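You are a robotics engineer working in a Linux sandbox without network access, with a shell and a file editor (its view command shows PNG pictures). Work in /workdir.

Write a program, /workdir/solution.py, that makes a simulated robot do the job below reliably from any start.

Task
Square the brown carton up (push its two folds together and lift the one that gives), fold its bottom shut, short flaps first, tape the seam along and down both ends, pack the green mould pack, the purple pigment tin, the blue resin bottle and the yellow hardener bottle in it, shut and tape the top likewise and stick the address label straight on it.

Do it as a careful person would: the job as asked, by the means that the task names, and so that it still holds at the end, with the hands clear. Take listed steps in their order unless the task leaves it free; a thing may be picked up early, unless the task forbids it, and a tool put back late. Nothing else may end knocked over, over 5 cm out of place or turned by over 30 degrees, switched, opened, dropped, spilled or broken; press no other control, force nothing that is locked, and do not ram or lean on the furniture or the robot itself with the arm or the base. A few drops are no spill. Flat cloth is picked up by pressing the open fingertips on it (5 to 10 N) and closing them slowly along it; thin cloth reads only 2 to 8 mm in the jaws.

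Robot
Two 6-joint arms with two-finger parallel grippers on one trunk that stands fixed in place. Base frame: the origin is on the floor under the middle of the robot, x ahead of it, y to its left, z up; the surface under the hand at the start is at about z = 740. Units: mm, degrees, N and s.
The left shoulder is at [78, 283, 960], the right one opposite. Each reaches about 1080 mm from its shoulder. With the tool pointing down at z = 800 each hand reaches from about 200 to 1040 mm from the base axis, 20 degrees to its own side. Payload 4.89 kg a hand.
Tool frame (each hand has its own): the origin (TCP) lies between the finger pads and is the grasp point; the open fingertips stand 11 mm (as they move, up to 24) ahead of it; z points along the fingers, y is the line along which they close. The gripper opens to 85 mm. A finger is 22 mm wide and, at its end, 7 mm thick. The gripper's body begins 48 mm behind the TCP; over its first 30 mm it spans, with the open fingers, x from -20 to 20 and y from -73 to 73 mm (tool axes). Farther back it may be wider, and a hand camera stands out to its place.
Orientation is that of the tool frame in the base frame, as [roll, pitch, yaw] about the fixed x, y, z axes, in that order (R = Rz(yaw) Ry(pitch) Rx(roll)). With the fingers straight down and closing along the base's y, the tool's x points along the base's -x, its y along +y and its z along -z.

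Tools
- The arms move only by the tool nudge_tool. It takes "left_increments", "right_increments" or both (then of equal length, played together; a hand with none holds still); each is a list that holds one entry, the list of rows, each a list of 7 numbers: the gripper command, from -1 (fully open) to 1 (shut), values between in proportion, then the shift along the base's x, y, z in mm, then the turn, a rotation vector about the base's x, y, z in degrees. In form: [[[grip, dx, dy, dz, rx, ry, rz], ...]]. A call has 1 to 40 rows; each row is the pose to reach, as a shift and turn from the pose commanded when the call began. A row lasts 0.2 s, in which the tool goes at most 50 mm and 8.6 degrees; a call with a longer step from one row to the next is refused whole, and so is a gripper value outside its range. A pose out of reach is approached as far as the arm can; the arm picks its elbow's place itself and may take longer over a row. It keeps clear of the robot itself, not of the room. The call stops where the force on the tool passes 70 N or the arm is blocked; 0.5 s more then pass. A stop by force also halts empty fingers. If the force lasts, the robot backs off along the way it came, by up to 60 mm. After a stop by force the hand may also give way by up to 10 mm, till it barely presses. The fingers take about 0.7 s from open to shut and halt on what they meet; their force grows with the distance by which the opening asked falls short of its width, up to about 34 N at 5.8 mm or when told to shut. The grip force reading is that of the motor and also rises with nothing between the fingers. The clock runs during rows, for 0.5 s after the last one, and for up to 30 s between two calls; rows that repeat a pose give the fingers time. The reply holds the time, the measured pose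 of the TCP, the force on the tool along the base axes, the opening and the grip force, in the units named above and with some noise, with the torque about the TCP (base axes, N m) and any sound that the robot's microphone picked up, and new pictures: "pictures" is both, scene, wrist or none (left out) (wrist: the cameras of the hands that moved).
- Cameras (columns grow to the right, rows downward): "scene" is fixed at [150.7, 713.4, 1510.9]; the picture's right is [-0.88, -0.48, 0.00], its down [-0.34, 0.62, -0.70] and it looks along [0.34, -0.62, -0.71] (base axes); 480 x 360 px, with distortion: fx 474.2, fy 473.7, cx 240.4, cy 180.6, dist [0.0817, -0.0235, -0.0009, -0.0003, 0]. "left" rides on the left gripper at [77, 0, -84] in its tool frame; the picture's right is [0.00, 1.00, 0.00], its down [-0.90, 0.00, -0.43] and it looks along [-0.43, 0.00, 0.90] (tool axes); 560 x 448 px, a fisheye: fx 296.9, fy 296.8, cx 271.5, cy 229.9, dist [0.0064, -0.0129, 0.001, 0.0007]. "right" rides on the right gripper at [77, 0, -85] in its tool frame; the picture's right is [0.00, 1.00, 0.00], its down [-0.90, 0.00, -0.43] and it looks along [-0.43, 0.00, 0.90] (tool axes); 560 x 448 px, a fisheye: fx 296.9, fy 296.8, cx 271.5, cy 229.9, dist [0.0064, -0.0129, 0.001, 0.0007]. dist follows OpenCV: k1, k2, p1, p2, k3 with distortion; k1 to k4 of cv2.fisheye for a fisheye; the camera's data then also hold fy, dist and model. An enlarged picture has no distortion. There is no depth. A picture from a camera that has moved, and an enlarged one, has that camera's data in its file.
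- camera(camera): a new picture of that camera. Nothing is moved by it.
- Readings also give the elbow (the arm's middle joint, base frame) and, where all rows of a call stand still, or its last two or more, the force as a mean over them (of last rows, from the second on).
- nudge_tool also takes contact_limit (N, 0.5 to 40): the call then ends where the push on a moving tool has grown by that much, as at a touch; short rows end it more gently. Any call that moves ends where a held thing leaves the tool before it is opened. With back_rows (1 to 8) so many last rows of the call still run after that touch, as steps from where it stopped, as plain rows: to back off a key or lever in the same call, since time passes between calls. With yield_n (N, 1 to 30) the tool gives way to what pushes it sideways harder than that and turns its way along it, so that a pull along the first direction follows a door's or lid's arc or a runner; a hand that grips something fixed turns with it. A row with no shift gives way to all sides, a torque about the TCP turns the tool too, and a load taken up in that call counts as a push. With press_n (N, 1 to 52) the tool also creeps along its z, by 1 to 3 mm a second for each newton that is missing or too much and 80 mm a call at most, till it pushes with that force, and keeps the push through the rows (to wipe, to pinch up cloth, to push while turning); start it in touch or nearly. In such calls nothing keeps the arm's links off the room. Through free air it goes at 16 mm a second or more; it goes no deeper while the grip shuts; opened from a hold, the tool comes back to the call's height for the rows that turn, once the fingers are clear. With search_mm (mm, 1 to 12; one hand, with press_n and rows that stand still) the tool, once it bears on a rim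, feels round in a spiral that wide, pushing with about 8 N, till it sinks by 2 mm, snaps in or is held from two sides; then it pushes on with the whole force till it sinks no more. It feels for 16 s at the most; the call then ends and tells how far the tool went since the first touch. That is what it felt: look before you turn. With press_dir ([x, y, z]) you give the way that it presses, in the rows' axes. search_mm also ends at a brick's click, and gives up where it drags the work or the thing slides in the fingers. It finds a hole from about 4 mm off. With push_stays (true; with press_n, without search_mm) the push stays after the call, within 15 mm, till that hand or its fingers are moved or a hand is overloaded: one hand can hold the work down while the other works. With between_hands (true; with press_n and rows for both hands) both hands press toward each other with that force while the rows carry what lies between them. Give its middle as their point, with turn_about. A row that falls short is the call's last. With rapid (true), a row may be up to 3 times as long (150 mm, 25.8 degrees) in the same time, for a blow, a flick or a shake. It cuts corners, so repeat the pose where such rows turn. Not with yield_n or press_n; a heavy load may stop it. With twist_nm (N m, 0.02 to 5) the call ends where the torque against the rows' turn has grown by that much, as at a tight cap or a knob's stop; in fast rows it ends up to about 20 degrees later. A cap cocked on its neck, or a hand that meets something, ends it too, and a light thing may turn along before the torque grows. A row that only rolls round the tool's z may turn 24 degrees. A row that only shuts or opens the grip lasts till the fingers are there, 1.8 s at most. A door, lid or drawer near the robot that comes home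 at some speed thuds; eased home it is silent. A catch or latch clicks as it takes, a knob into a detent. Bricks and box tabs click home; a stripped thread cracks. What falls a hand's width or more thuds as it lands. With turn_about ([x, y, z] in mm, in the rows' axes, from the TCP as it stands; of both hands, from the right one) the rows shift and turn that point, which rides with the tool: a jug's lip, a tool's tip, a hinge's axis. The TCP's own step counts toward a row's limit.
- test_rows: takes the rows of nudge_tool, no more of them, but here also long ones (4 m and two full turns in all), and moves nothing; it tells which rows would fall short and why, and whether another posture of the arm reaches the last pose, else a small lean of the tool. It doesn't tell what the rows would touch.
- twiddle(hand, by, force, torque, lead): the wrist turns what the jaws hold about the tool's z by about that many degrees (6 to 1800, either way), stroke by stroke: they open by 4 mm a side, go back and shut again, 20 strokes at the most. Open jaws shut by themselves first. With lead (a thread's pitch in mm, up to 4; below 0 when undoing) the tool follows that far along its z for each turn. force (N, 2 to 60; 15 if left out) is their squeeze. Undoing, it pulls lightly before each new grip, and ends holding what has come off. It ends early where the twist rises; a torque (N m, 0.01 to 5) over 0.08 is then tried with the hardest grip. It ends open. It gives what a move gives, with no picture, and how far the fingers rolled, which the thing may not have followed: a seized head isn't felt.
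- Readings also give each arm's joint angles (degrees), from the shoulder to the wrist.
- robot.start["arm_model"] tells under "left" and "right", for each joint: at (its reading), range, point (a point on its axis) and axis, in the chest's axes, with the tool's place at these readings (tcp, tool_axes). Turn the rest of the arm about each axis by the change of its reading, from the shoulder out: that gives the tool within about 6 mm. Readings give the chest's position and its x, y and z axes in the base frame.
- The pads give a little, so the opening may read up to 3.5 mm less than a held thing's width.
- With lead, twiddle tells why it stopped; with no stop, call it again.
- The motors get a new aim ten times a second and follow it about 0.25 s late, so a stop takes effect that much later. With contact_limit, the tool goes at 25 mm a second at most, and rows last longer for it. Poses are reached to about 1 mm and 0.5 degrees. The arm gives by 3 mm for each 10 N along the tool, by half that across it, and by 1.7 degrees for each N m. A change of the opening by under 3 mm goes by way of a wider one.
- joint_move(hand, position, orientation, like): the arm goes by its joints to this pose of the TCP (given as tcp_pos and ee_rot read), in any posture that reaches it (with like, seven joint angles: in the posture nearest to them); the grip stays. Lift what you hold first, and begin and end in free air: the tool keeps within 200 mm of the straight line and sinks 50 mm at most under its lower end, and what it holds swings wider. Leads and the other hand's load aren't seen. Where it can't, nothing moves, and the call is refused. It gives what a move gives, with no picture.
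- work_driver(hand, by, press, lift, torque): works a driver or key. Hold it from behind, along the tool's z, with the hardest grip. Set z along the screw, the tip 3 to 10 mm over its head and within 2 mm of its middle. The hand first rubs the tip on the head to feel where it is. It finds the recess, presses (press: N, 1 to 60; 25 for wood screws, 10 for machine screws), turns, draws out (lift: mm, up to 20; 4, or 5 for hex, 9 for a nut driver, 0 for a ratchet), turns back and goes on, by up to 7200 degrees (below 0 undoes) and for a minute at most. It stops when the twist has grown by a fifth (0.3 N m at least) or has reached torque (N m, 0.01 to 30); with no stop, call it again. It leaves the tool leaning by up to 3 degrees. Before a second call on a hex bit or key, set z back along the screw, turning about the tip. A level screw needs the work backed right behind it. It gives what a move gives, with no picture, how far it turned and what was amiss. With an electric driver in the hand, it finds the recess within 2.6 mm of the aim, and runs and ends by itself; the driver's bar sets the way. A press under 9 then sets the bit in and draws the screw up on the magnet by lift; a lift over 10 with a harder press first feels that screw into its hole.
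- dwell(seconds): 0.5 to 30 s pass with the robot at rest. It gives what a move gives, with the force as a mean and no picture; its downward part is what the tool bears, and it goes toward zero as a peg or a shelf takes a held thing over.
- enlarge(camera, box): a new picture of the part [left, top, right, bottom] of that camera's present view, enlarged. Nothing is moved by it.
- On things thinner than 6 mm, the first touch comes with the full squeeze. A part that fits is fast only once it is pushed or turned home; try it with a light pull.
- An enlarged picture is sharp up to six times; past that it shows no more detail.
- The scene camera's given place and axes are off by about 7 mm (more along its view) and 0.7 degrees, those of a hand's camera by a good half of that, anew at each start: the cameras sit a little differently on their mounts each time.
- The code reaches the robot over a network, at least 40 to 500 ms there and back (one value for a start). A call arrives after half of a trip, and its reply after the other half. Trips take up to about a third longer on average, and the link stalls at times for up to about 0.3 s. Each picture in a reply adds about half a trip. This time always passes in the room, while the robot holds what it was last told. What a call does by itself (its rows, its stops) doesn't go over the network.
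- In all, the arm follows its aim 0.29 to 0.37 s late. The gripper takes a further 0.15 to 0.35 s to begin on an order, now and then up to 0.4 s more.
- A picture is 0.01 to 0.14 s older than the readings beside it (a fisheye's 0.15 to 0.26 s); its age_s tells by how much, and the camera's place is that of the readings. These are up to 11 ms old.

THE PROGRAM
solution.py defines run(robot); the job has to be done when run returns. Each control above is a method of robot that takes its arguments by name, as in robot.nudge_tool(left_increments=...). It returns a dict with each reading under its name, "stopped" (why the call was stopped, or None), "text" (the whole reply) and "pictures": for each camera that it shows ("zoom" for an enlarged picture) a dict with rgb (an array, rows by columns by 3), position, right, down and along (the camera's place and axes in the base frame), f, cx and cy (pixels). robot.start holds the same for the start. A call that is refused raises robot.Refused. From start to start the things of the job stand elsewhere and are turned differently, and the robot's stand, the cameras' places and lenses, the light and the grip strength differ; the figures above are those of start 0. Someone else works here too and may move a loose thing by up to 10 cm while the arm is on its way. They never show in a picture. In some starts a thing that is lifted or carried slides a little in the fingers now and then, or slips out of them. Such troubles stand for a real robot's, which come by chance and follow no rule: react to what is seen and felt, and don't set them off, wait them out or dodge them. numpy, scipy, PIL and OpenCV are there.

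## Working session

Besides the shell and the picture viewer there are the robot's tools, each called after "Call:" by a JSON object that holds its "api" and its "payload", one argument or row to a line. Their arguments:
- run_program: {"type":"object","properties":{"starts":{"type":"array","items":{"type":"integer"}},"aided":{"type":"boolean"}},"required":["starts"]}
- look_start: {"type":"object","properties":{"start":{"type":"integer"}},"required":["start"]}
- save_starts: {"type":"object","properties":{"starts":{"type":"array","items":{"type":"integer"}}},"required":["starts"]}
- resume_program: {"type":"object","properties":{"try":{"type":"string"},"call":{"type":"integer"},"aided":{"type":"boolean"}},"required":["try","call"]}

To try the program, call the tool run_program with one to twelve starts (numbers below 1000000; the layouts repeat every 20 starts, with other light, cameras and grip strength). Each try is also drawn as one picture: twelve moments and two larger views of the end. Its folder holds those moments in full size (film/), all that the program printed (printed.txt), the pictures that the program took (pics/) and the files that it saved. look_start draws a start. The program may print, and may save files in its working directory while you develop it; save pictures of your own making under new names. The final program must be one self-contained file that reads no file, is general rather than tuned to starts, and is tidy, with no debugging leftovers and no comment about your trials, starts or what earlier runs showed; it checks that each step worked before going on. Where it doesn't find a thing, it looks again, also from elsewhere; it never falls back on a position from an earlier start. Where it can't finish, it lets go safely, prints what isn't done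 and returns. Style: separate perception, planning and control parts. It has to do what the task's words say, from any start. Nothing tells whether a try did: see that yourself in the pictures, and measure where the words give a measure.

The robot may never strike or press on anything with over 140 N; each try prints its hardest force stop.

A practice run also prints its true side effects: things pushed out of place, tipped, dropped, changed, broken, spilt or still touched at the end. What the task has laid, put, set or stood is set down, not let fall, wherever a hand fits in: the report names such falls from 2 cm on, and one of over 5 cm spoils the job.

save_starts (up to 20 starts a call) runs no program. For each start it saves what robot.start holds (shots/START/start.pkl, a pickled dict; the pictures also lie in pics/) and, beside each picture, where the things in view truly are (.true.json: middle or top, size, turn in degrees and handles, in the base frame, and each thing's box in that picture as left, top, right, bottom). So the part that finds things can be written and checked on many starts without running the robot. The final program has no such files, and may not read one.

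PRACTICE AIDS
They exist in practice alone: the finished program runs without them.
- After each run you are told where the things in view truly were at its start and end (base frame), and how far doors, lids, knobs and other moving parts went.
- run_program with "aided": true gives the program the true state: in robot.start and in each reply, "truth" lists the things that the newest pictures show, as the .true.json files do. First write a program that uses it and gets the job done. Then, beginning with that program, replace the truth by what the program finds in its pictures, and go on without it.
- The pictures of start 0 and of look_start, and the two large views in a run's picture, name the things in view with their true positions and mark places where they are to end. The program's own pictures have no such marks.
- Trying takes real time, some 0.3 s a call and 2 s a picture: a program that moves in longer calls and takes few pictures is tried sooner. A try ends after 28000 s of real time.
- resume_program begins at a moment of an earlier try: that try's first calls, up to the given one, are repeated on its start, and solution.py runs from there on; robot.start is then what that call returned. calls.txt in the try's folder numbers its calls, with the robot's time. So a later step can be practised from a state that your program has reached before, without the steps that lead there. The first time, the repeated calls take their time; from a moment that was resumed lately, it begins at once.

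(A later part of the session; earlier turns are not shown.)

```bash
cd /workdir; ls; cat solution.py; echo ------; cat job.py; echo ------; cat dbg.py
```

```text
__pycache__
core.py
dbg.py
dev.py
geo.py
job.py
kin.py
lay.py
lib0.py
m.py
pics
runs
shots
solution.py
st.py
start0
ur.py
v
import sys; sys.path.insert(0,'/workdir')
from job import *
def run(robot):
    a=resume(robot); T=layout(3); Bd=blocks_of(T); k=scenecam(3)
    K=Frame((479.5,25.5,856)); box=Block(K+-8*Z,(200,140,216))
    look=lambda:zoom(robot,K.p+30*Z,55,k)
    G=Bd.pop('red tape gun').frame; B=list(Bd.values())
    take_gun(a,G,B+[box]); a.load['right']=with_load(GRIP.inverse(),GUN_BALLS)
    g=lambda *x:gun_at(K,*x)
    a.travel({'right':g(150,60,-10)},B+[box]); show(a,'gun up',['right'])
    r=note(a.robot.camera(camera='right')); t=TR['red tape gun']; print(t['tilt'],t['yaw'],a.pose('right').inverse()@t['centre'])
    hold=lambda x,z,w=50:K@fingertip(vec(x,0,z),ry(-10)@DOWN,w)
    a.travel({'left':hold(-55,125)},B+[box],{'left':50})
    a.move({'left':[hold(-55,70)]},speed=60); print(a.follow({'left':[hold(-55,45)]},contact_limit=22)); a.shift('left',0*Z,hold=3); show(a,'hold',['left']); angles(look())
    a.move({'right':[g(125,0,-10)]},hold=3); show(a,'by wall',['right']); robot.camera(camera='left')
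    print(a.follow({'right':[g(98,0,-10)]},contact_limit=4)); a.shift('right',0*Z,hold=3); show(a,'wall'); robot.camera(camera='left')
------
from dbg import *
import itertools
def square(a,F,blocks,dwell=0):
    w=40; y=F.R[:,1]; dz={h:0 for h in HANDS}
    L=lambda yy,z,t=8: fingertip(F@(0,yy,z+dz['left']),F.R@rx(-t)@rz(-90)@DOWN,w,-1)
    R=lambda yy,z: fingertip(F@(0,yy,z+dz['right']),F.R@rx(8)@rz(-90)@DOWN,w,1)
    a.travel({'left':L(104,100),'right':R(-234,100)},blocks,{'left':w,'right':w})
    a.move({'left':[L(104,10)],'right':[R(-234,10)]})
    for h in HANDS:
        a.shift(h,-25*Z,contact_limit=3,speed=15); dz[h]=a.pose(h).p[2]-R(0,-dz['right']).p[2]-22*sin(8); a.shift(h,2*Z)
    print('dz',dz)
    a.move({'left':[L(104,3.6),L(96,3.6),L(84,3.6)],'right':[R(-234,8),R(-226,8),R(-214,8)]},speed=25,hold=1); show(a,'sq')
    l=[];r=[]
    for th,sq in((8,11),(14,10),(20,7),(30,3),(40,1),(50,0),(60,0),(70,0),(80,0),(90,0),(99,0),(107,0)):
        s=110*(1-cos(min(th,90))); t=np.interp(th,[55,107],[8,42]); z=.6+22*sin(t)+np.interp(th,[60,100],[0,4])
        l.append(L(96-s-sq+np.interp(th,[60,90],[0,2])-(z-4)*cos(max(th,70))/sin(max(th,70))*(th>65),z,t)); r.append(R(-95-s-132*cos(th)+sq,4+np.interp(th,[30,70,90,107],[134,132,130,129])*sin(th)))
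    a.move({'left':l[:4],'right':r[:4]},speed=40); a.move({'left':l[4:],'right':r[4:]},speed=70,spin=20); show(a,'107'); angles(a.robot.camera(camera='scene'))
    arc=lambda th,rr,lead=0:R(-95-s-rr*cos(th)+lead,4+rr*sin(th))
    a.move({'right':[arc(110,128,1)]})
    p=a.aim['left']; a.move({'left':[p+y*15+Z*10,p+y*60+Z*70,Frame(p.p+y*130+Z*220,L(0,0,25).R)]}); show(a,'left off',['right'])
    a.move({'right':[arc(116,129,4),arc(123,130,8),arc(129,131,10)]},speed=50); show(a,'129',['right'])
    print(a.follow({'right':[arc(142,131,10)]},speed=25,contact_limit=8)); show(a,'over',['right'])
    a.shift('right',0*Z,hold=dwell); show(a,'over',['right'])
    angles(a.robot.camera(camera='scene'))
    print(a.follow({'right':[arc(125,131,8),arc(115,132,6),arc(105,133,4),arc(95,135,2),arc(88,150),arc(88,180)]},speed=70))
def carry_paths(U0,U1,half,alpha,tilt,lift,size,spot=(0,0),w=60):
    """U: carton frame, y = squeeze axis toward the left hand"""
    def hand(h,U,gap):
        s=SIDE[h]; return U@fingertip(vec(spot[0],s*(half+gap),spot[1]),ry(alpha)@rx(-tilt*s)@rz(-90*s)@DOWN,w,-1)
    yaw=wrap(heading(U1.R[:,1])-heading(U0.R[:,1])); roll=rotvec(U0.R.T@rz(-yaw)@U1.R)[1]
    Us=[U0]
    for t in np.linspace(0,1,10):
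        R=rz(yaw*t)@U0.R@ry(roll*t); p=U0.p+(U1.p-U0.p)*t; p[2]=TABLE+np.abs(R[2])@size/2+lift; Us.append(Frame(p,R))
    Us.append(U1+5*Z)
    return dict(near={h:[hand(h,U0+90*Z,35),hand(h,U0,22)] for h in HANDS},squeeze={h:[hand(h,U0,-3.5)] for h in HANDS},
      carry={h:[hand(h,U,-3.5) for U in Us] for h in HANDS},down={h:[hand(h,U1+-1*Z,-3.5)] for h in HANDS},
      off={h:[hand(h,U1,8),hand(h,U1,22)] for h in HANDS},away={h:[hand(h,U1+120*Z,40)] for h in HANDS})
def whole(P): return {h:sum((p[h] for p in P.values()),[]) for h in HANDS}
def carry(a,P,blocks,U0,size):
    a.travel({h:p[0] for h,p in P['near'].items()},blocks+[Block(U0,size)],{h:60 for h in HANDS})
    a.move({h:p[1:] for h,p in P['near'].items()})
    a.move(P['squeeze'],speed=40,hold=2); show(a,'squeeze')
    a.move(P['carry'],speed=120,spin=28,hold=1); show(a,'carried')
    a.move(P['down'],speed=20,hold=1); show(a,'down'); angles(a.robot.camera(camera='scene'))
    a.move(P['off'],speed=60); a.move(P['away'])

def flap_pose(K,h,half,hinge,th,r,tilt,w,out=0):
    """K.y points to the left hand's flap"""
    s=SIDE[h]; R=rx(-tilt*s)@rz(-90*s)@DOWN; n=vec(0,s*cos(th),sin(th)); u=vec(0,-s*sin(th),cos(th))
    return K@fingertip(vec(0,s*half,hinge)+r*u+n*(3.5+out+11*abs(n@R[:,0])),R,w)
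def fold(a,K,half,hinge,last,r,tilt,w,blocks,dwell=10,look=None):
    P=lambda ths,out=0:{h:[flap_pose(K,h,half,hinge,th,r,tilt,w,out) for th in ths] for h in HANDS}
    p=P([0],20); a.travel({h:p[h][0]+50*Z for h in HANDS},blocks+[Block(K,(140,200,232) if half>80 else (200,140,232))],{h:w for h in HANDS}); a.move(p)
    for ths in ([0,15,30,45],[60,75,88],*([[100,110,120],[last]] if last>100 else [[last]])):
        a.move(P(ths),speed=50,hold=2); show(a,ths[-1]); angles(look())
    a.shift('left',0*Z,hold=dwell); show(a,'dwell')
    a.move(P(np.arange(last-15,50,-15)),speed=60); a.move({h:[a.aim[h]+110*Z+K.R[:,1]*SIDE[h]*40] for h in HANDS}); angles(look())
def close_long(a,K,blocks,look):
    box=Block(K,(200,140,232))
    R=rz(-90)@DOWN
    hold=lambda z:K@fingertip(vec(0,32,z),R,85)
    f=lambda h,th,out=0,t=50,r=45:flap_pose(K,h,65,51,th,r,t,60,out)
    a.travel({'left':hold(125),'right':f('right',0,25)+40*Z},blocks+[box],{'left':85,'right':60})
    a.move({'left':[hold(80),hold(43)],'right':[f('right',0,25),f('right',0,8)]},speed=60,hold=1); show(a,'hold'); angles(look())
    print(a.follow({'right':[f('right',th,0,50,r) for th,r in ((0,50),(15,50),(30,50),(45,50),(60,50),(75,50),(89,50))]},speed=50,contact_limit=15)); show(a,'first'); angles(look())
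    a.move({'left':[hold(135),f('left',0,25,35)+50*Z,f('left',0,15,35)]},openings={'left':60})
    print(a.follow({'left':[f('left',th,0,t,r) for th,t,r in ((0,35,50),(15,35,50),(30,35,50),(45,35,48),(60,35,46),(75,35,44),(90,35,42))]},speed=50,contact_limit=15)); 
    a.shift('left',0*Z,hold=10); show(a,'second'); angles(look())
    a.move({h:[a.aim[h]+25*Z+K.R[:,1]*SIDE[h]*10,a.aim[h]+120*Z+K.R[:,1]*SIDE[h]*60] for h in HANDS},speed=100); angles(look())
GUN_BALLS=np.vstack([Block(Frame((36.5,8,0)),(90,90,58)).balls(25),Block(Frame((-90,-18,0)),(125,22,34)).balls(),[(141,-51,z,13) for z in (-16,0,16)],[(100,-35,z,22) for z in (-8,8)]])
def with_load(F,balls): return np.column_stack([F@balls[:,:3],balls[:,3]])
def take_gun(a,G,blocks,tilt=15):
    P=G@Frame((-48,-18,0),ry(-tilt)@rz(180)@DOWN)
    a.travel({'left':Frame((450,600,1100),DOWN)},blocks)
    a.travel({'right':P+100*Z},blocks,{'right':60}); a.move({'right':[P]}); a.grip('right',0,5); show(a,'gun',['right'])
    tip=G@(141,-18,-29)
    a.move({'right':[Frame(tip+G.R@ry(t)@G.R.T@(P.p-tip),P.R) for t in (10,20,30,40)]+[P+200*Z+30*X]},speed=80,hold=3); show(a,'lift',['right'])
    r=note(a.robot.camera(camera='right')); t=TR['red tape gun']; print(t['tilt'],t['yaw'],a.pose('right').inverse()@t['centre'],a.pose('right').inverse()@t['handles'][0])
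ROLLER=vec(141.5,-51,0)
GRIP=Frame((-58.3,-18,-5.8),ry(-34)@rz(180)@DOWN)
def gun_at(K,x,z,tau,grip=GRIP,y=0):
    Q=rz(270)@ry(90)@rz(tau); return K@Frame(vec(x,y,z)-Q@ROLLER,Q)@grip
------
from core import *
import time,pickle,json,glob
np.set_printoptions(precision=1,suppress=True,linewidth=170)
def show(a,tag,hs=HANDS):
    for h in hs:
        p=a.pose(h); print('%s t%.0f %s p%s e%s F%s T%s o%.1f'%(tag,a.reply['clock'],h[0],p.p.round(),p.p-a.aim[h].p,a.force(h),np.array2string(a.torque(h),precision=2),a.width(h)))
TR={}
def note(r):
    for t in r.get('truth') or []: TR[t['name']]=t
    return r
def angles(r):
    note(r); o=[]
    for t in r.get('truth') or []:
        if t['name']=='brown carton': o.append('C%s y%.0f t%.0f'%(np.array(t['centre']),t['yaw'],t['tilt']))
        elif 'brown carton' in t['name'] and 'now' in t: o.append('%s=%.0f'%(''.join(w[:2] for w in t['name'].split()[2:]),t['now']))
    print('   ',' '.join(sorted(o)))
def zoom(robot,P,half,k):
    d=np.array(P,float)-k['position']; x,y,z=d@k['right'],d@k['down'],d@k['along']; u=k['cx']+k['f']*x/z; v=k['cy']+k['f']*y/z
    return note(robot.enlarge(camera='scene',box=[int(max(0,u-half)),int(max(0,v-half)),int(min(480,u+half)),int(min(360,v+half))]))
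def layout(s):
    T={}
    for f in glob.glob(f'/workdir/shots/{s}/pics/*.true.json'):
        for t in json.load(open(f))['things']: T[t['name']]=t
    return T
def scenecam(s): return pickle.load(open(f'/workdir/shots/{s}/start.pkl','rb'))['pictures']['scene']
def blocks_of(T):
    B={}
    for n,t in T.items():
        if 'size' in t and len(t['size'])==3 and 'brown' not in n:
            f=Frame(t['centre'],rz(t['yaw']))
            if t['size'][2]>250:
                if f.R[0,1]<0: f=f@Frame(R=rz(180))
                B[n]=Block(f@Frame((0,0,0),rx(-36)),(420,20,330))
            else: B[n]=Block(f,t['size'])
    return B
def resume(robot):
    a=Arms(robot)
    for h in HANDS: a.opening[h]=0. if a.reply[h+'_grasp_force']>8 else min(85.,round(a.width(h)))
    return a
```

```bash
cd /workdir; cat core.py; echo -----
```

```text
import re

import numpy as np
from scipy.spatial.transform import Rotation

# ---------------------------------------------------------------- geometry

HANDS = ("left", "right")
SIDE = {"left": 1, "right": -1}
X, Y, Z = np.eye(3)


def vec(*values):
    return np.array(values, float)


def dot(a, b):
    return (a * b).sum(-1)


def norm(v):
    return np.linalg.norm(v, axis=-1)


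def unit(v):
    return v / (norm(v)[..., None] + 1e-12)


def sin(degrees):
    return np.sin(np.radians(degrees))


def cos(degrees):
    return np.cos(np.radians(degrees))


def wrap(degrees, period=360):
    return (degrees + period / 2) % period - period / 2


def heading(v):
    return np.degrees(np.arctan2(v[..., 1], v[..., 0]))


def turn(rotvec):
    return Rotation.from_rotvec(rotvec, degrees=True).as_matrix()


def rotvec(matrix):
    return Rotation.from_matrix(matrix).as_rotvec(degrees=True)


def rx(degrees):
    return turn(X * degrees)


def ry(degrees):
    return turn(Y * degrees)


def rz(degrees):
    return turn(Z * degrees)


DOWN = ry(180)


class Frame:
    """A rigid pose; `@` chains frames or maps points out of the frame."""

    def __init__(self, p=(0, 0, 0), R=np.eye(3)):
        self.p, self.R = np.array(p, float), R

    def __matmul__(self, other):
        if isinstance(other, Frame):
            return Frame(self.p + self.R @ other.p, self.R @ other.R)
        return self.p + np.asarray(other, float) @ self.R.T

    def __add__(self, shift):
        return Frame(self.p + shift, self.R)

    def inverse(self):
        return Frame(-self.R.T @ self.p, self.R.T)

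    def toward(self, other, part):
        return Frame(self.p + (other.p - self.p) * part, turn(rotvec(other.R @ self.R.T) * part) @ self.R)

    def apart(self, other):
        return norm(other.p - self.p), norm(rotvec(other.R @ self.R.T))

    @property
    def yaw(self):
        return heading(self.R[:, 0])


class Failed(Exception):
    """A step cannot be finished."""


# ---------------------------------------------------------------- the robot's shape

TABLE = 740.0
UPPER_ARM, FOREARM, ARM_OFFSET, WRIST_LINK, WRIST_TO_TCP = 425.0, 392.0, 134.0, 100.0, 242.1
JOINT_LOW, JOINT_HIGH = vec(-165, -90, 12, -60, 8, -171), vec(165, 107, 158, 267, 168, 171)
COLUMN = {hand: vec(60, 420 * SIDE[hand], 960) for hand in HANDS}


def level(angle):
    return np.stack([cos(angle), sin(angle), 0 * angle], -1)


def joints_for(hand, p, R):
    """Joint angles of the elbow-up posture for tool poses (any number at once)."""
    side, z = SIDE[hand], R[..., 2]
    wrist = p - WRIST_TO_TCP * z - COLUMN[hand]
    swing = heading(wrist) + side * np.degrees(np.arcsin(np.clip(ARM_OFFSET / norm(wrist[..., :2]), -1, 1)))
    ahead, normal = level(swing), level(swing + 90)
    link = unit(np.cross(z, normal))
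    end = wrist - WRIST_LINK * link
    u, v = dot(end, ahead), end[..., 2]
    bend = np.degrees(np.arccos(np.clip((u * u + v * v - UPPER_ARM ** 2 - FOREARM ** 2) / (2 * UPPER_ARM * FOREARM), -1, 1)))
    lean = np.degrees(np.arctan2(u, v) - np.arctan2(FOREARM * sin(bend), UPPER_ARM + FOREARM * cos(bend)))
    pitch = wrap(lean + bend - 14 - np.degrees(np.arctan2(dot(link, ahead), link[..., 2]))) + 104
    yaw = 90 + side * np.degrees(np.arctan2(dot(z, normal), dot(z, np.cross(normal, link))))
    roll = side * np.degrees(np.arctan2(dot(np.cross(link, R[..., 0]), z), -dot(link, R[..., 0])))
    return np.stack([-side * swing, lean, bend, pitch, yaw, roll], -1)


def arm_at(hand, q):
    """Tool position, tool axes and the arm's links (start, end, radius) for joint angles."""
    side = SIDE[hand]
    q = np.asarray(q, float)
    ahead, normal = level(-side * q[..., 0]), level(90 - side * q[..., 0])

    def along(angle):
        return ahead * sin(angle)[..., None] + Z * cos(angle)[..., None]

    base, inward = COLUMN[hand] + 0 * ahead, -side * normal
    elbow = base + UPPER_ARM * along(q[..., 1])
    end = elbow + FOREARM * along(q[..., 1] + q[..., 2])
    link = along(q[..., 1] + q[..., 2] - q[..., 3] + 90)
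    wrist = end + ARM_OFFSET * inward + WRIST_LINK * link
    z = np.cross(normal, link) * sin(q[..., 4:5]) + inward * cos(q[..., 4:5])
    x = -link * cos(q[..., 5:6]) + side * np.cross(z, link) * sin(q[..., 5:6])
    links = [(base - 160 * Z, base + 10 * Z, 62), (base, base + 148 * inward, 62),
             (base + 138 * inward, elbow + 138 * inward, 52), (elbow + 148 * inward, elbow + 7 * inward, 60),
             (elbow + 7 * inward, end + 7 * inward, 42), (end - 8 * inward, end + 70 * inward, 42),
             (wrist - 115 * link, wrist - 50 * link, 42), (wrist - 15 * z, wrist + 100 * z, 41)]
    return wrist + WRIST_TO_TCP * z, np.stack([x, np.cross(z, x), z], -1), links


def tip_reach(opening):
    """How far the fingertips stand ahead of the TCP."""
    return np.sqrt(57.15 ** 2 - (opening / 2 - 4.9) ** 2) - 33


def gripper_balls(opening):
    """The gripper as balls (x, y, z, radius) in the tool frame."""
    tip, half = tip_reach(opening), opening / 2
    balls = [(0, 0, -80, 32), (0, 0, -110, 38), (87, 0, -98, 21), (58, 0, -112, 14), (-47, 0, -110, 19)]
    for s in (1, -1):
        balls += [(x, s * (half + 4), tip - z, 6) for x in (-5, 5) for z in (6, 17, 28)]
        balls += [(0, s * (half + 9), tip - 42, 15), (0, s * (half * 0.7 + 24), tip - 60, 19), (0, s * (44 + half * 0.22), -62, 19)]
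    return np.array(balls, float)


def fingertip(point, R, opening, edge=0):
    """Tool pose that puts the fingertips (edge -1 or 1: their far or camera-side edge) at a point."""
    return Frame(point - R @ vec(11 * edge, 0, tip_reach(opening)), R)


# ---------------------------------------------------------------- planning: clearance


class Block:
    """An obstacle: a box about a frame's origin, with edges rounded by `blunt`."""

    def __init__(self, frame, size, blunt=0):
        self.frame, self.half, self.blunt = frame, np.array(size, float) / 2, blunt

    def distance(self, points):
        over = np.abs((points - self.frame.p) @ self.frame.R) - (self.half - self.blunt)
        return norm(np.maximum(over, 0)) + np.minimum(over.max(-1), 0) - self.blunt

    def balls(self, radius=12):
        radius = min(radius, self.half.min())
        axes = [np.linspace(radius - h, h - radius, int((h - radius) / 14) + 2) for h in self.half]
        grid = np.stack(np.meshgrid(*axes), -1).reshape(-1, 3)
        grid = grid[(np.abs(grid) > self.half - radius - 0.1).sum(1) >= 2]
        return np.column_stack([self.frame @ grid, np.full(len(grid), radius)])


TRUNK = Block(Frame((20, 0, 600)), (320, 1100, 410))
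FAR_LINKS, LINK_BALLS = 3, (3, 4, 9, 4, 11, 3, 3, 5)


class Sweep:
    """One arm along a series of tool poses, as balls."""

    def __init__(self, hand, poses, opening, load=None):
        p, R = np.array([f.p for f in poses]), np.array([f.R for f in poses])
        self.q = joints_for(hand, p, R)
        links = arm_at(hand, self.q)[2]
        arm = [np.concatenate([a + (b - a) * t, np.full((len(p), 1), r)], -1)
               for (a, b, r), count in zip(links, LINK_BALLS) for t in np.linspace(0, 1, count)]
        tool = gripper_balls(opening) if load is None else np.vstack([gripper_balls(opening), load])
        tool = np.concatenate([p[:, None] + np.einsum("nij,kj->nki", R, tool[:, :3]),
                               np.broadcast_to(tool[:, 3:], (len(p), len(tool), 1))], -1)
        self.balls = np.concatenate([np.stack(arm, 1), tool], 1)
        self.trunk, self.rest = np.split(self.balls, [sum(LINK_BALLS[:FAR_LINKS])], 1)

    def ease(self):
        """Margin to the joint limits and the arm's own links, on the scale of a clearance in mm."""
        limits = 4 * np.minimum(self.q - JOINT_LOW, JOINT_HIGH - self.q).min()
        if len(self.q) > 1 and np.abs(np.diff(self.q, axis=0)).max() > 100:
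            return -1000.0
        wrist = self.balls[:, sum(LINK_BALLS[:6]):]
        forearm = self.balls[:, sum(LINK_BALLS[:4]):sum(LINK_BALLS[:5])]
        return min(limits, 2 * (ball_gap(self.trunk, wrist) - 30), ball_gap(forearm, self.balls[:, sum(LINK_BALLS):]) - 10)

    def gap(self, blocks):
        return min((block.distance(self.rest[..., :3]) - self.rest[..., 3]).min() for block in [TRUNK, *blocks])


def ball_gap(a, b):
    """Least gap between two sets of balls, moment by moment."""
    squares = dot(a[..., :3], a[..., :3])[:, :, None] + dot(b[..., :3], b[..., :3])[:, None] - 2 * a[..., :3] @ b[..., :3].swapaxes(1, 2)
    return (np.sqrt(np.maximum(squares, 0)) - a[:, :, None, 3] - b[:, None, :, 3]).min()


def densify(paths, step=45.0, angle=8.0):
    """Waypoints of one or both hands, filled in evenly and in step."""
    dense = {hand: [path[0]] for hand, path in paths.items()}
    for k in range(1, len(next(iter(paths.values())))):
        count = max(max(d / step, a / angle) for d, a in (path[k - 1].apart(path[k]) for path in paths.values()))
        count = max(1, int(np.ceil(count - 1e-6)))
        for hand, path in paths.items():
            dense[hand] += [path[k - 1].toward(path[k], i / count) for i in range(1, count + 1)]
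    return dense


def joint_line(hand, start, end, count=12):
    """Poses along a straight line in joint space."""
    q0, q1 = (joints_for(hand, f.p, f.R) for f in (start, end))
    p, R, _ = arm_at(hand, q0 + (q1 - q0) * np.linspace(0, 1, count + 1)[1:-1, None])
    return [start, *map(Frame, p, R), end]


def best_of(options, score, enough=np.inf):
    """The option with the highest score, or the first that scores enough."""
    top, choice = -np.inf, None
    for option in options:
        value = score(option)
        if value > top:
            top, choice = value, option
            if top >= enough:
                break
    return choice, top


# ---------------------------------------------------------------- control: the arms


class Arms:
    """Keeps track of what both hands were told and moves them."""

    def __init__(self, robot):
        self.robot, self.reply = robot, robot.start
        self.aim = {hand: self.pose(hand) for hand in HANDS}
        self.opening = {hand: 85.0 for hand in HANDS}
        self.load = {hand: None for hand in HANDS}

    def pose(self, hand):
        angles = self.reply[hand + "_ee_rot"]
        return Frame(self.reply[hand + "_tcp_pos"], Rotation.from_euler("xyz", angles, degrees=True).as_matrix())

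    def force(self, hand):
        return np.array(self.reply[hand + "_ft_force"], float)

    def torque(self, hand):
        return np.array(self.reply[hand + "_ft_torque"], float)

    def width(self, hand):
        return self.reply[hand + "_opening"]

    def clearance(self, paths, blocks, openings=None, step=60.0):
        """Least room along paths of one or both hands; a hand without a path stands still."""
        dense = densify(paths, step, step / 4)
        openings = {**self.opening, **(openings or {})}
        sweeps = {hand: Sweep(hand, dense.get(hand, [self.aim[hand]]), openings[hand], self.load[hand]) for hand in HANDS}
        room = min(min(sweeps[hand].ease(), sweeps[hand].gap(blocks)) for hand in paths)
        return min(room, ball_gap(sweeps["left"].balls, sweeps["right"].balls))

    def follow(self, paths, speed=200.0, spin=38.0, hold=0, openings=None, **options):
        """Goes through waypoints. Returns why the robot stopped early, or None."""
        self.opening.update(openings or {})
        rows = densify({hand: [self.aim[hand], *path] for hand, path in paths.items()}, speed * 0.2, spin * 0.2)
        rows = {hand: path[1:] + path[-1:] * hold for hand, path in rows.items()}
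        while any(rows.values()):
            part = {hand: path[:40] for hand, path in rows.items()}
            increments = {hand + "_increments": [[self.row(hand, pose) for pose in path]] for hand, path in part.items()}
            self.reply = self.robot.nudge_tool(**increments, **options)
            stop = self.reply["stopped"] or ("out of reach" if "out of reach" in self.reply["text"] else None)
            for hand, path in part.items():
                self.aim[hand] = self.pose(hand) if stop else path[-1]
            lost = re.search(r"row (\d+) \((\w+) hand\): the held thing left", stop or "")
            if lost and self.load[lost[2]] is None:
                rows = densify({hand: [self.aim[hand], *path[int(lost[1]) - 1:]] for hand, path in rows.items()}, speed * 0.21, spin * 0.2)
                rows = {hand: path[1:] for hand, path in rows.items()}
            elif stop:
                return stop
            else:
                rows = {hand: path[40:] for hand, path in rows.items()}
        return None

    def row(self, hand, pose):
        aim = self.aim[hand]
        grip = np.clip(1 - self.opening[hand] / 42.5, -1, 1)
        return [float(v) for v in (grip, *(pose.p - aim.p), *rotvec(pose.R @ aim.R.T))]

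    def move(self, paths, **options):
        """As follow, where nothing should stop the hands."""
        stop = self.follow(paths, **options)
        if stop:
            raise Failed(f"a move was stopped ({stop})")

    def shift(self, hand, by, **options):
        return self.follow({hand: [self.aim[hand] + by]}, **options)

    def grip(self, hand, opening, hold=3):
        return self.follow({hand: [self.aim[hand]]}, openings={hand: opening}, hold=hold)

    def routes(self, goals):
        """Ways through free air, the plain ones first."""
        for rise, fall in ((0, 0), (60, 60), (0, 120), (120, 0), (140, 140), (0, 240), (240, 0), (240, 240)):
            for line in (lambda hand, a, b: [a.toward(b, t) for t in np.linspace(0, 1, 13)], joint_line):
                yield {hand: [self.aim[hand], *line(hand, self.aim[hand] + rise * Z, goal + fall * Z), goal]
                       for hand, goal in goals.items()}

    def travel(self, goals, blocks, openings=None):
        """Brings hands to poses through free air, round the obstacles."""
        wide = {hand: max(self.opening[hand], (openings or {}).get(hand, 0)) for hand in goals}
        ends = min(self.clearance({hand: [pose[hand]] for hand in goals}, blocks, wide) for pose in (self.aim, goals))
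        wanted = min(25.0, ends - 2)
        route, room = best_of(self.routes(goals), lambda route: self.clearance(route, blocks, wide), wanted)
        if room < min(wanted, 8.0):
            raise Failed(f"no free way for the hands ({room:.0f} mm)")
        self.move({hand: path[1:] for hand, path in thin_out(route).items()}, speed=240, spin=42, openings=openings)


def thin_out(paths, step=47.0, angle=8.3):
    """Resamples paths evenly, one waypoint to a row."""
    count = len(next(iter(paths.values())))
    lengths = [max(max(d / step, a / angle) for d, a in (path[k].apart(path[k + 1]) for path in paths.values()))
               for k in range(count - 1)]
    marks = np.concatenate([[0], np.cumsum(np.maximum(lengths, 1e-6))])
    places = np.interp(np.linspace(0, marks[-1], int(marks[-1]) + 2), marks, np.arange(count)).clip(0, count - 1 - 1e-9)
    return {hand: [path[int(s)].toward(path[int(s) + 1], s % 1) for s in places] for hand, path in paths.items()}
-----
```

Call:
{"api": "resume_program", "payload": {
  "try": "023_start3",
  "call": 76,
  "aided": true
}}

```text
start 3: the program ran to its end; ended at 187 s after 18 calls; force stops 0; side effects: parcel back bottom is still touched; parcel front bottom is still touched; parcel tape gun is still touched; picture: runs/024_start3/film.png
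truly, at the start (base frame, mm): brown carton middle [484.0, 70.0, 742.0], turned -93.0 degrees; green mould pack middle [357.0, -225.0, 761.0], turned -91.0 degrees; brown carton inside top [440.0, 72.0, 808.0], turned -93.0 degrees; purple pigment tin middle [335.0, -40.0, 756.0], turned 156.0 degrees; blue resin bottle middle [656.0, -36.0, 780.0], turned -128.0 degrees; yellow hardener bottle middle [556.0, -219.0, 775.0], turned -7.0 degrees; address label middle [655.0, -194.0, 815.0], turned -86.0 degrees; upper cottage storey middle [535.0, -308.0, 767.0], turned -110.0 degrees; red cottage roof middle [632.0, -338.0, 771.0], turned -90.0 degrees; lower cottage storey middle [457.0, -353.0, 763.0], turned -75.0 degrees; red tape gun middle [503.0, 263.0, 769.0], turned 3.0 degrees; label feeder middle [735.0, -189.0, 808.0], turned -86.0 degrees; garden base middle [532.0, -538.0, 753.0], turned -90.0 degrees; red turret top middle [382.0, -293.0, 754.0], turned -90.0 degrees; brown carton left top flap middle [566.0, 96.0, 748.0], turned to 0.0 degrees (shut 90.0, open 0.0); battery tea light middle [372.0, -373.0, 757.0], turned -90.0 degrees
truly, at the end (base frame, mm): brown carton middle [481.0, 92.0, 856.0], turned -180.0 degrees; green mould pack middle [357.0, -225.0, 761.0], turned -91.0 degrees; brown carton inside top [481.0, 25.0, 901.0], turned -180.0 degrees; purple pigment tin middle [335.0, -40.0, 756.0], turned 156.0 degrees; blue resin bottle middle [656.0, -36.0, 780.0], turned -128.0 degrees; yellow hardener bottle middle [556.0, -219.0, 775.0], turned -7.0 degrees; address label middle [655.0, -194.0, 815.0], turned -86.0 degrees; brown carton right bottom flap middle [416.0, 24.0, 903.0], turned to 89.6 degrees (shut 90.0, open 0.0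); brown carton front bottom flap middle [481.0, 59.0, 908.0], turned to 88.5 degrees (shut 90.0, open 0.0); brown carton back bottom flap middle [479.0, -9.0, 908.0], turned to 88.6 degrees (shut 90.0, open 0.0); red tape gun middle [661.0, 31.0, 991.0], turned 160.0 degrees; brown carton right wall middle [383.0, 25.0, 856.0], turned to 89.2 degrees (shut 90.0, open 0.0); brown carton back wall middle [479.0, -42.0, 856.0], turned to 90.8 degrees (shut 90.0, open 0.0); brown carton left bottom flap middle [544.0, 25.0, 903.0], turned to 89.6 degrees (shut 90.0, open 0.0); brown carton right top flap middle [383.0, 25.0, 776.0], turned to -0.0 degrees (shut 90.0, open 0.0); brown carton left wall middle [577.0, 25.0, 856.0], turned to 89.2 degrees (shut 90.0, open 0.0)
truly, parts that move: brown carton left top flap turns from 90 (shut) to 0 (open) degrees: 0 at the start, 0 to 0 on the way, -0 at the end; brown carton left bottom flap turns from 90 (shut) to 0 (open) degrees: 72.7 at the start, 72.7 to 142.3 on the way, 89.6 at the end; brown carton right bottom flap turns from 90 (shut) to 0 (open) degrees: 72.4 at the start, 72.4 to 144.6 on the way, 89.6 at the end; brown carton back bottom flap turns from 90 (shut) to 0 (open) degrees: -1.5 at the start, -1.5 to 90.4 on the way, 88.6 at the end; brown carton front bottom flap turns from 90 (shut) to 0 (open) degrees: 0 at the start, 0 to 90.4 on the way, 88.5 at the end; brown carton left wall turns from 90 (shut) to 0 (open) degrees: 89.3 at the start, 88.3 to 89.3 on the way, 89.2 at the end; brown carton right wall turns from 90 (shut) to 0 (open) degrees: 89.3 at the start, 88.3 to 89.3 on the way, 89.2 at the end; brown carton back wall turns from 90 (shut) to 0 (open) degrees: 90.7 at the start, 90.7 to 91.7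 on the way, 90.8 at the end
gun t161 r p[458. 244. 771.] e[1.7 2.  1.7] F[-0.2  0.2  0.6] T[0.12 0.   0.05] o22.0
lift t166 r p[488. 244. 970.] e[1.9 1.4 1.2] F[ 0.3 -0.2 -3.5] T[-0.09  0.3  -0.02] o22.0
22 3.0 [ 46.3 -17.2  29. ] [-28.   -0.  -26.9]
gun up t171 r p[ 698.   34. 1108.] e[1.3 2.9 1.2] F[-0.7 -0.4 -4.3] T[-0.02  0.07  0.  ] o22.0
93 160.0 [ 46.5 -17.5  29.5]
None
hold t181 l p[420.  28. 929.] e[-0.5  2.5  7.7] F[-2.3 -0.8 22. ] T[-0.03  0.2   0.06] o52.4
    C[481.  92. 856.] y-180 t90 babofl=90 bawa=91 frbofl=90 lebofl=90 lewa=89 ribofl=90 ritofl=-0 riwa=89
by wall t183 r p[ 673.   33. 1048.] e[1.6 2.  1.5] F[ 0.3 -0.2 -4.9] T[0.   0.06 0.01] o22.0
stopped in row 1 (right hand): the force on the tool changed by as much as was asked; the commanded pose now lies on the row's line, as far along as the tool got
wall t187 l p[420.  28. 931.] e[-0.4  2.2  9.9] F[-1.5 -0.5  7.4] T[ 0.03  0.05 -0.01] o51.1
wall t187 r p[ 652.   32. 1048.] e[ 0.9 -0.1 -0.9] F[ 3.2  0.5 -4. ] T[-0.02 -0.47 -0.05] o22.0
```

```bash
cd /workdir; ls runs/024_start3/pics; cat runs/024_start3/calls.txt | tail -22
```

```text
098_zoom.json
098_zoom.png
106_right.json
106_right.png
109_right.json
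109_right.png
115_zoom.json
115_zoom.png
117_left.json
117_left.png
120_left.json
120_left.png
73 146.0 s dwell
74 148.0 s nudge_tool
75 149.5 s nudge_tool
76 149.7 s enlarge
77 153.1 s nudge_tool
78 157.0 s nudge_tool
79 158.4 s nudge_tool
80 161.1 s nudge_tool
81 166.1 s nudge_tool
82 166.4 s camera
83 170.7 s nudge_tool
84 170.9 s camera
85 174.7 s nudge_tool
86 176.5 s nudge_tool
87 178.9 s nudge_tool
88 180.6 s nudge_tool
89 180.8 s enlarge
90 182.7 s nudge_tool
91 183.0 s camera
92 185.3 s nudge_tool
93 186.9 s nudge_tool
94 187.2 s camera
```

View /workdir/runs/024_start3/film.png

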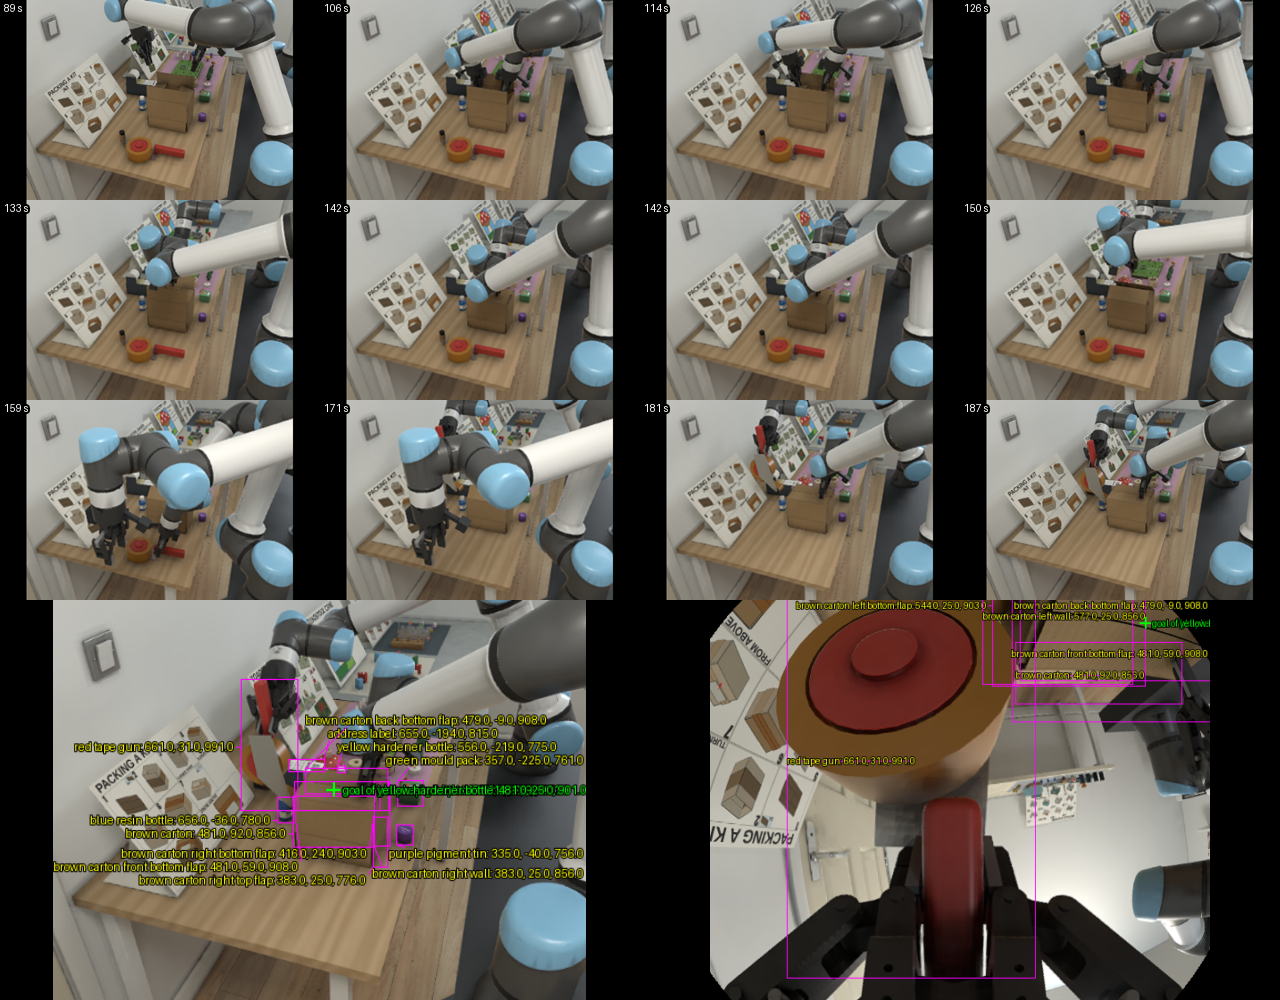

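```bash
cd /workdir; cat m.py; python3 m.py v/a.png 2 1.0 runs/024_start3/pics/117_left.png runs/024_start3/pics/120_left.png runs/024_start3/pics/115_zoom.png runs/024_start3/pics/109_right.png
```

```text
import sys
from PIL import Image, ImageDraw
# usage: m.py out cols scale files...
out,cols,sc=sys.argv[1],int(sys.argv[2]),float(sys.argv[3])
ims=[(f,Image.open(f).convert('RGB')) for f in sys.argv[4:]]
ims=[(f,i.resize((int(i.width*sc),int(i.height*sc)),Image.LANCZOS)) for f,i in ims]
w=max(i.width for f,i in ims);h=max(i.height for f,i in ims)
W=Image.new('RGB',(w*cols,h*((len(ims)+cols-1)//cols)))
d=ImageDraw.Draw(W)
for k,(f,i) in enumerate(ims):
    W.paste(i,(w*(k%cols),h*(k//cols))); d.text((w*(k%cols)+3,h*(k//cols)+3),f.split('/')[-1],fill=(255,255,0))
W.save(out)
```

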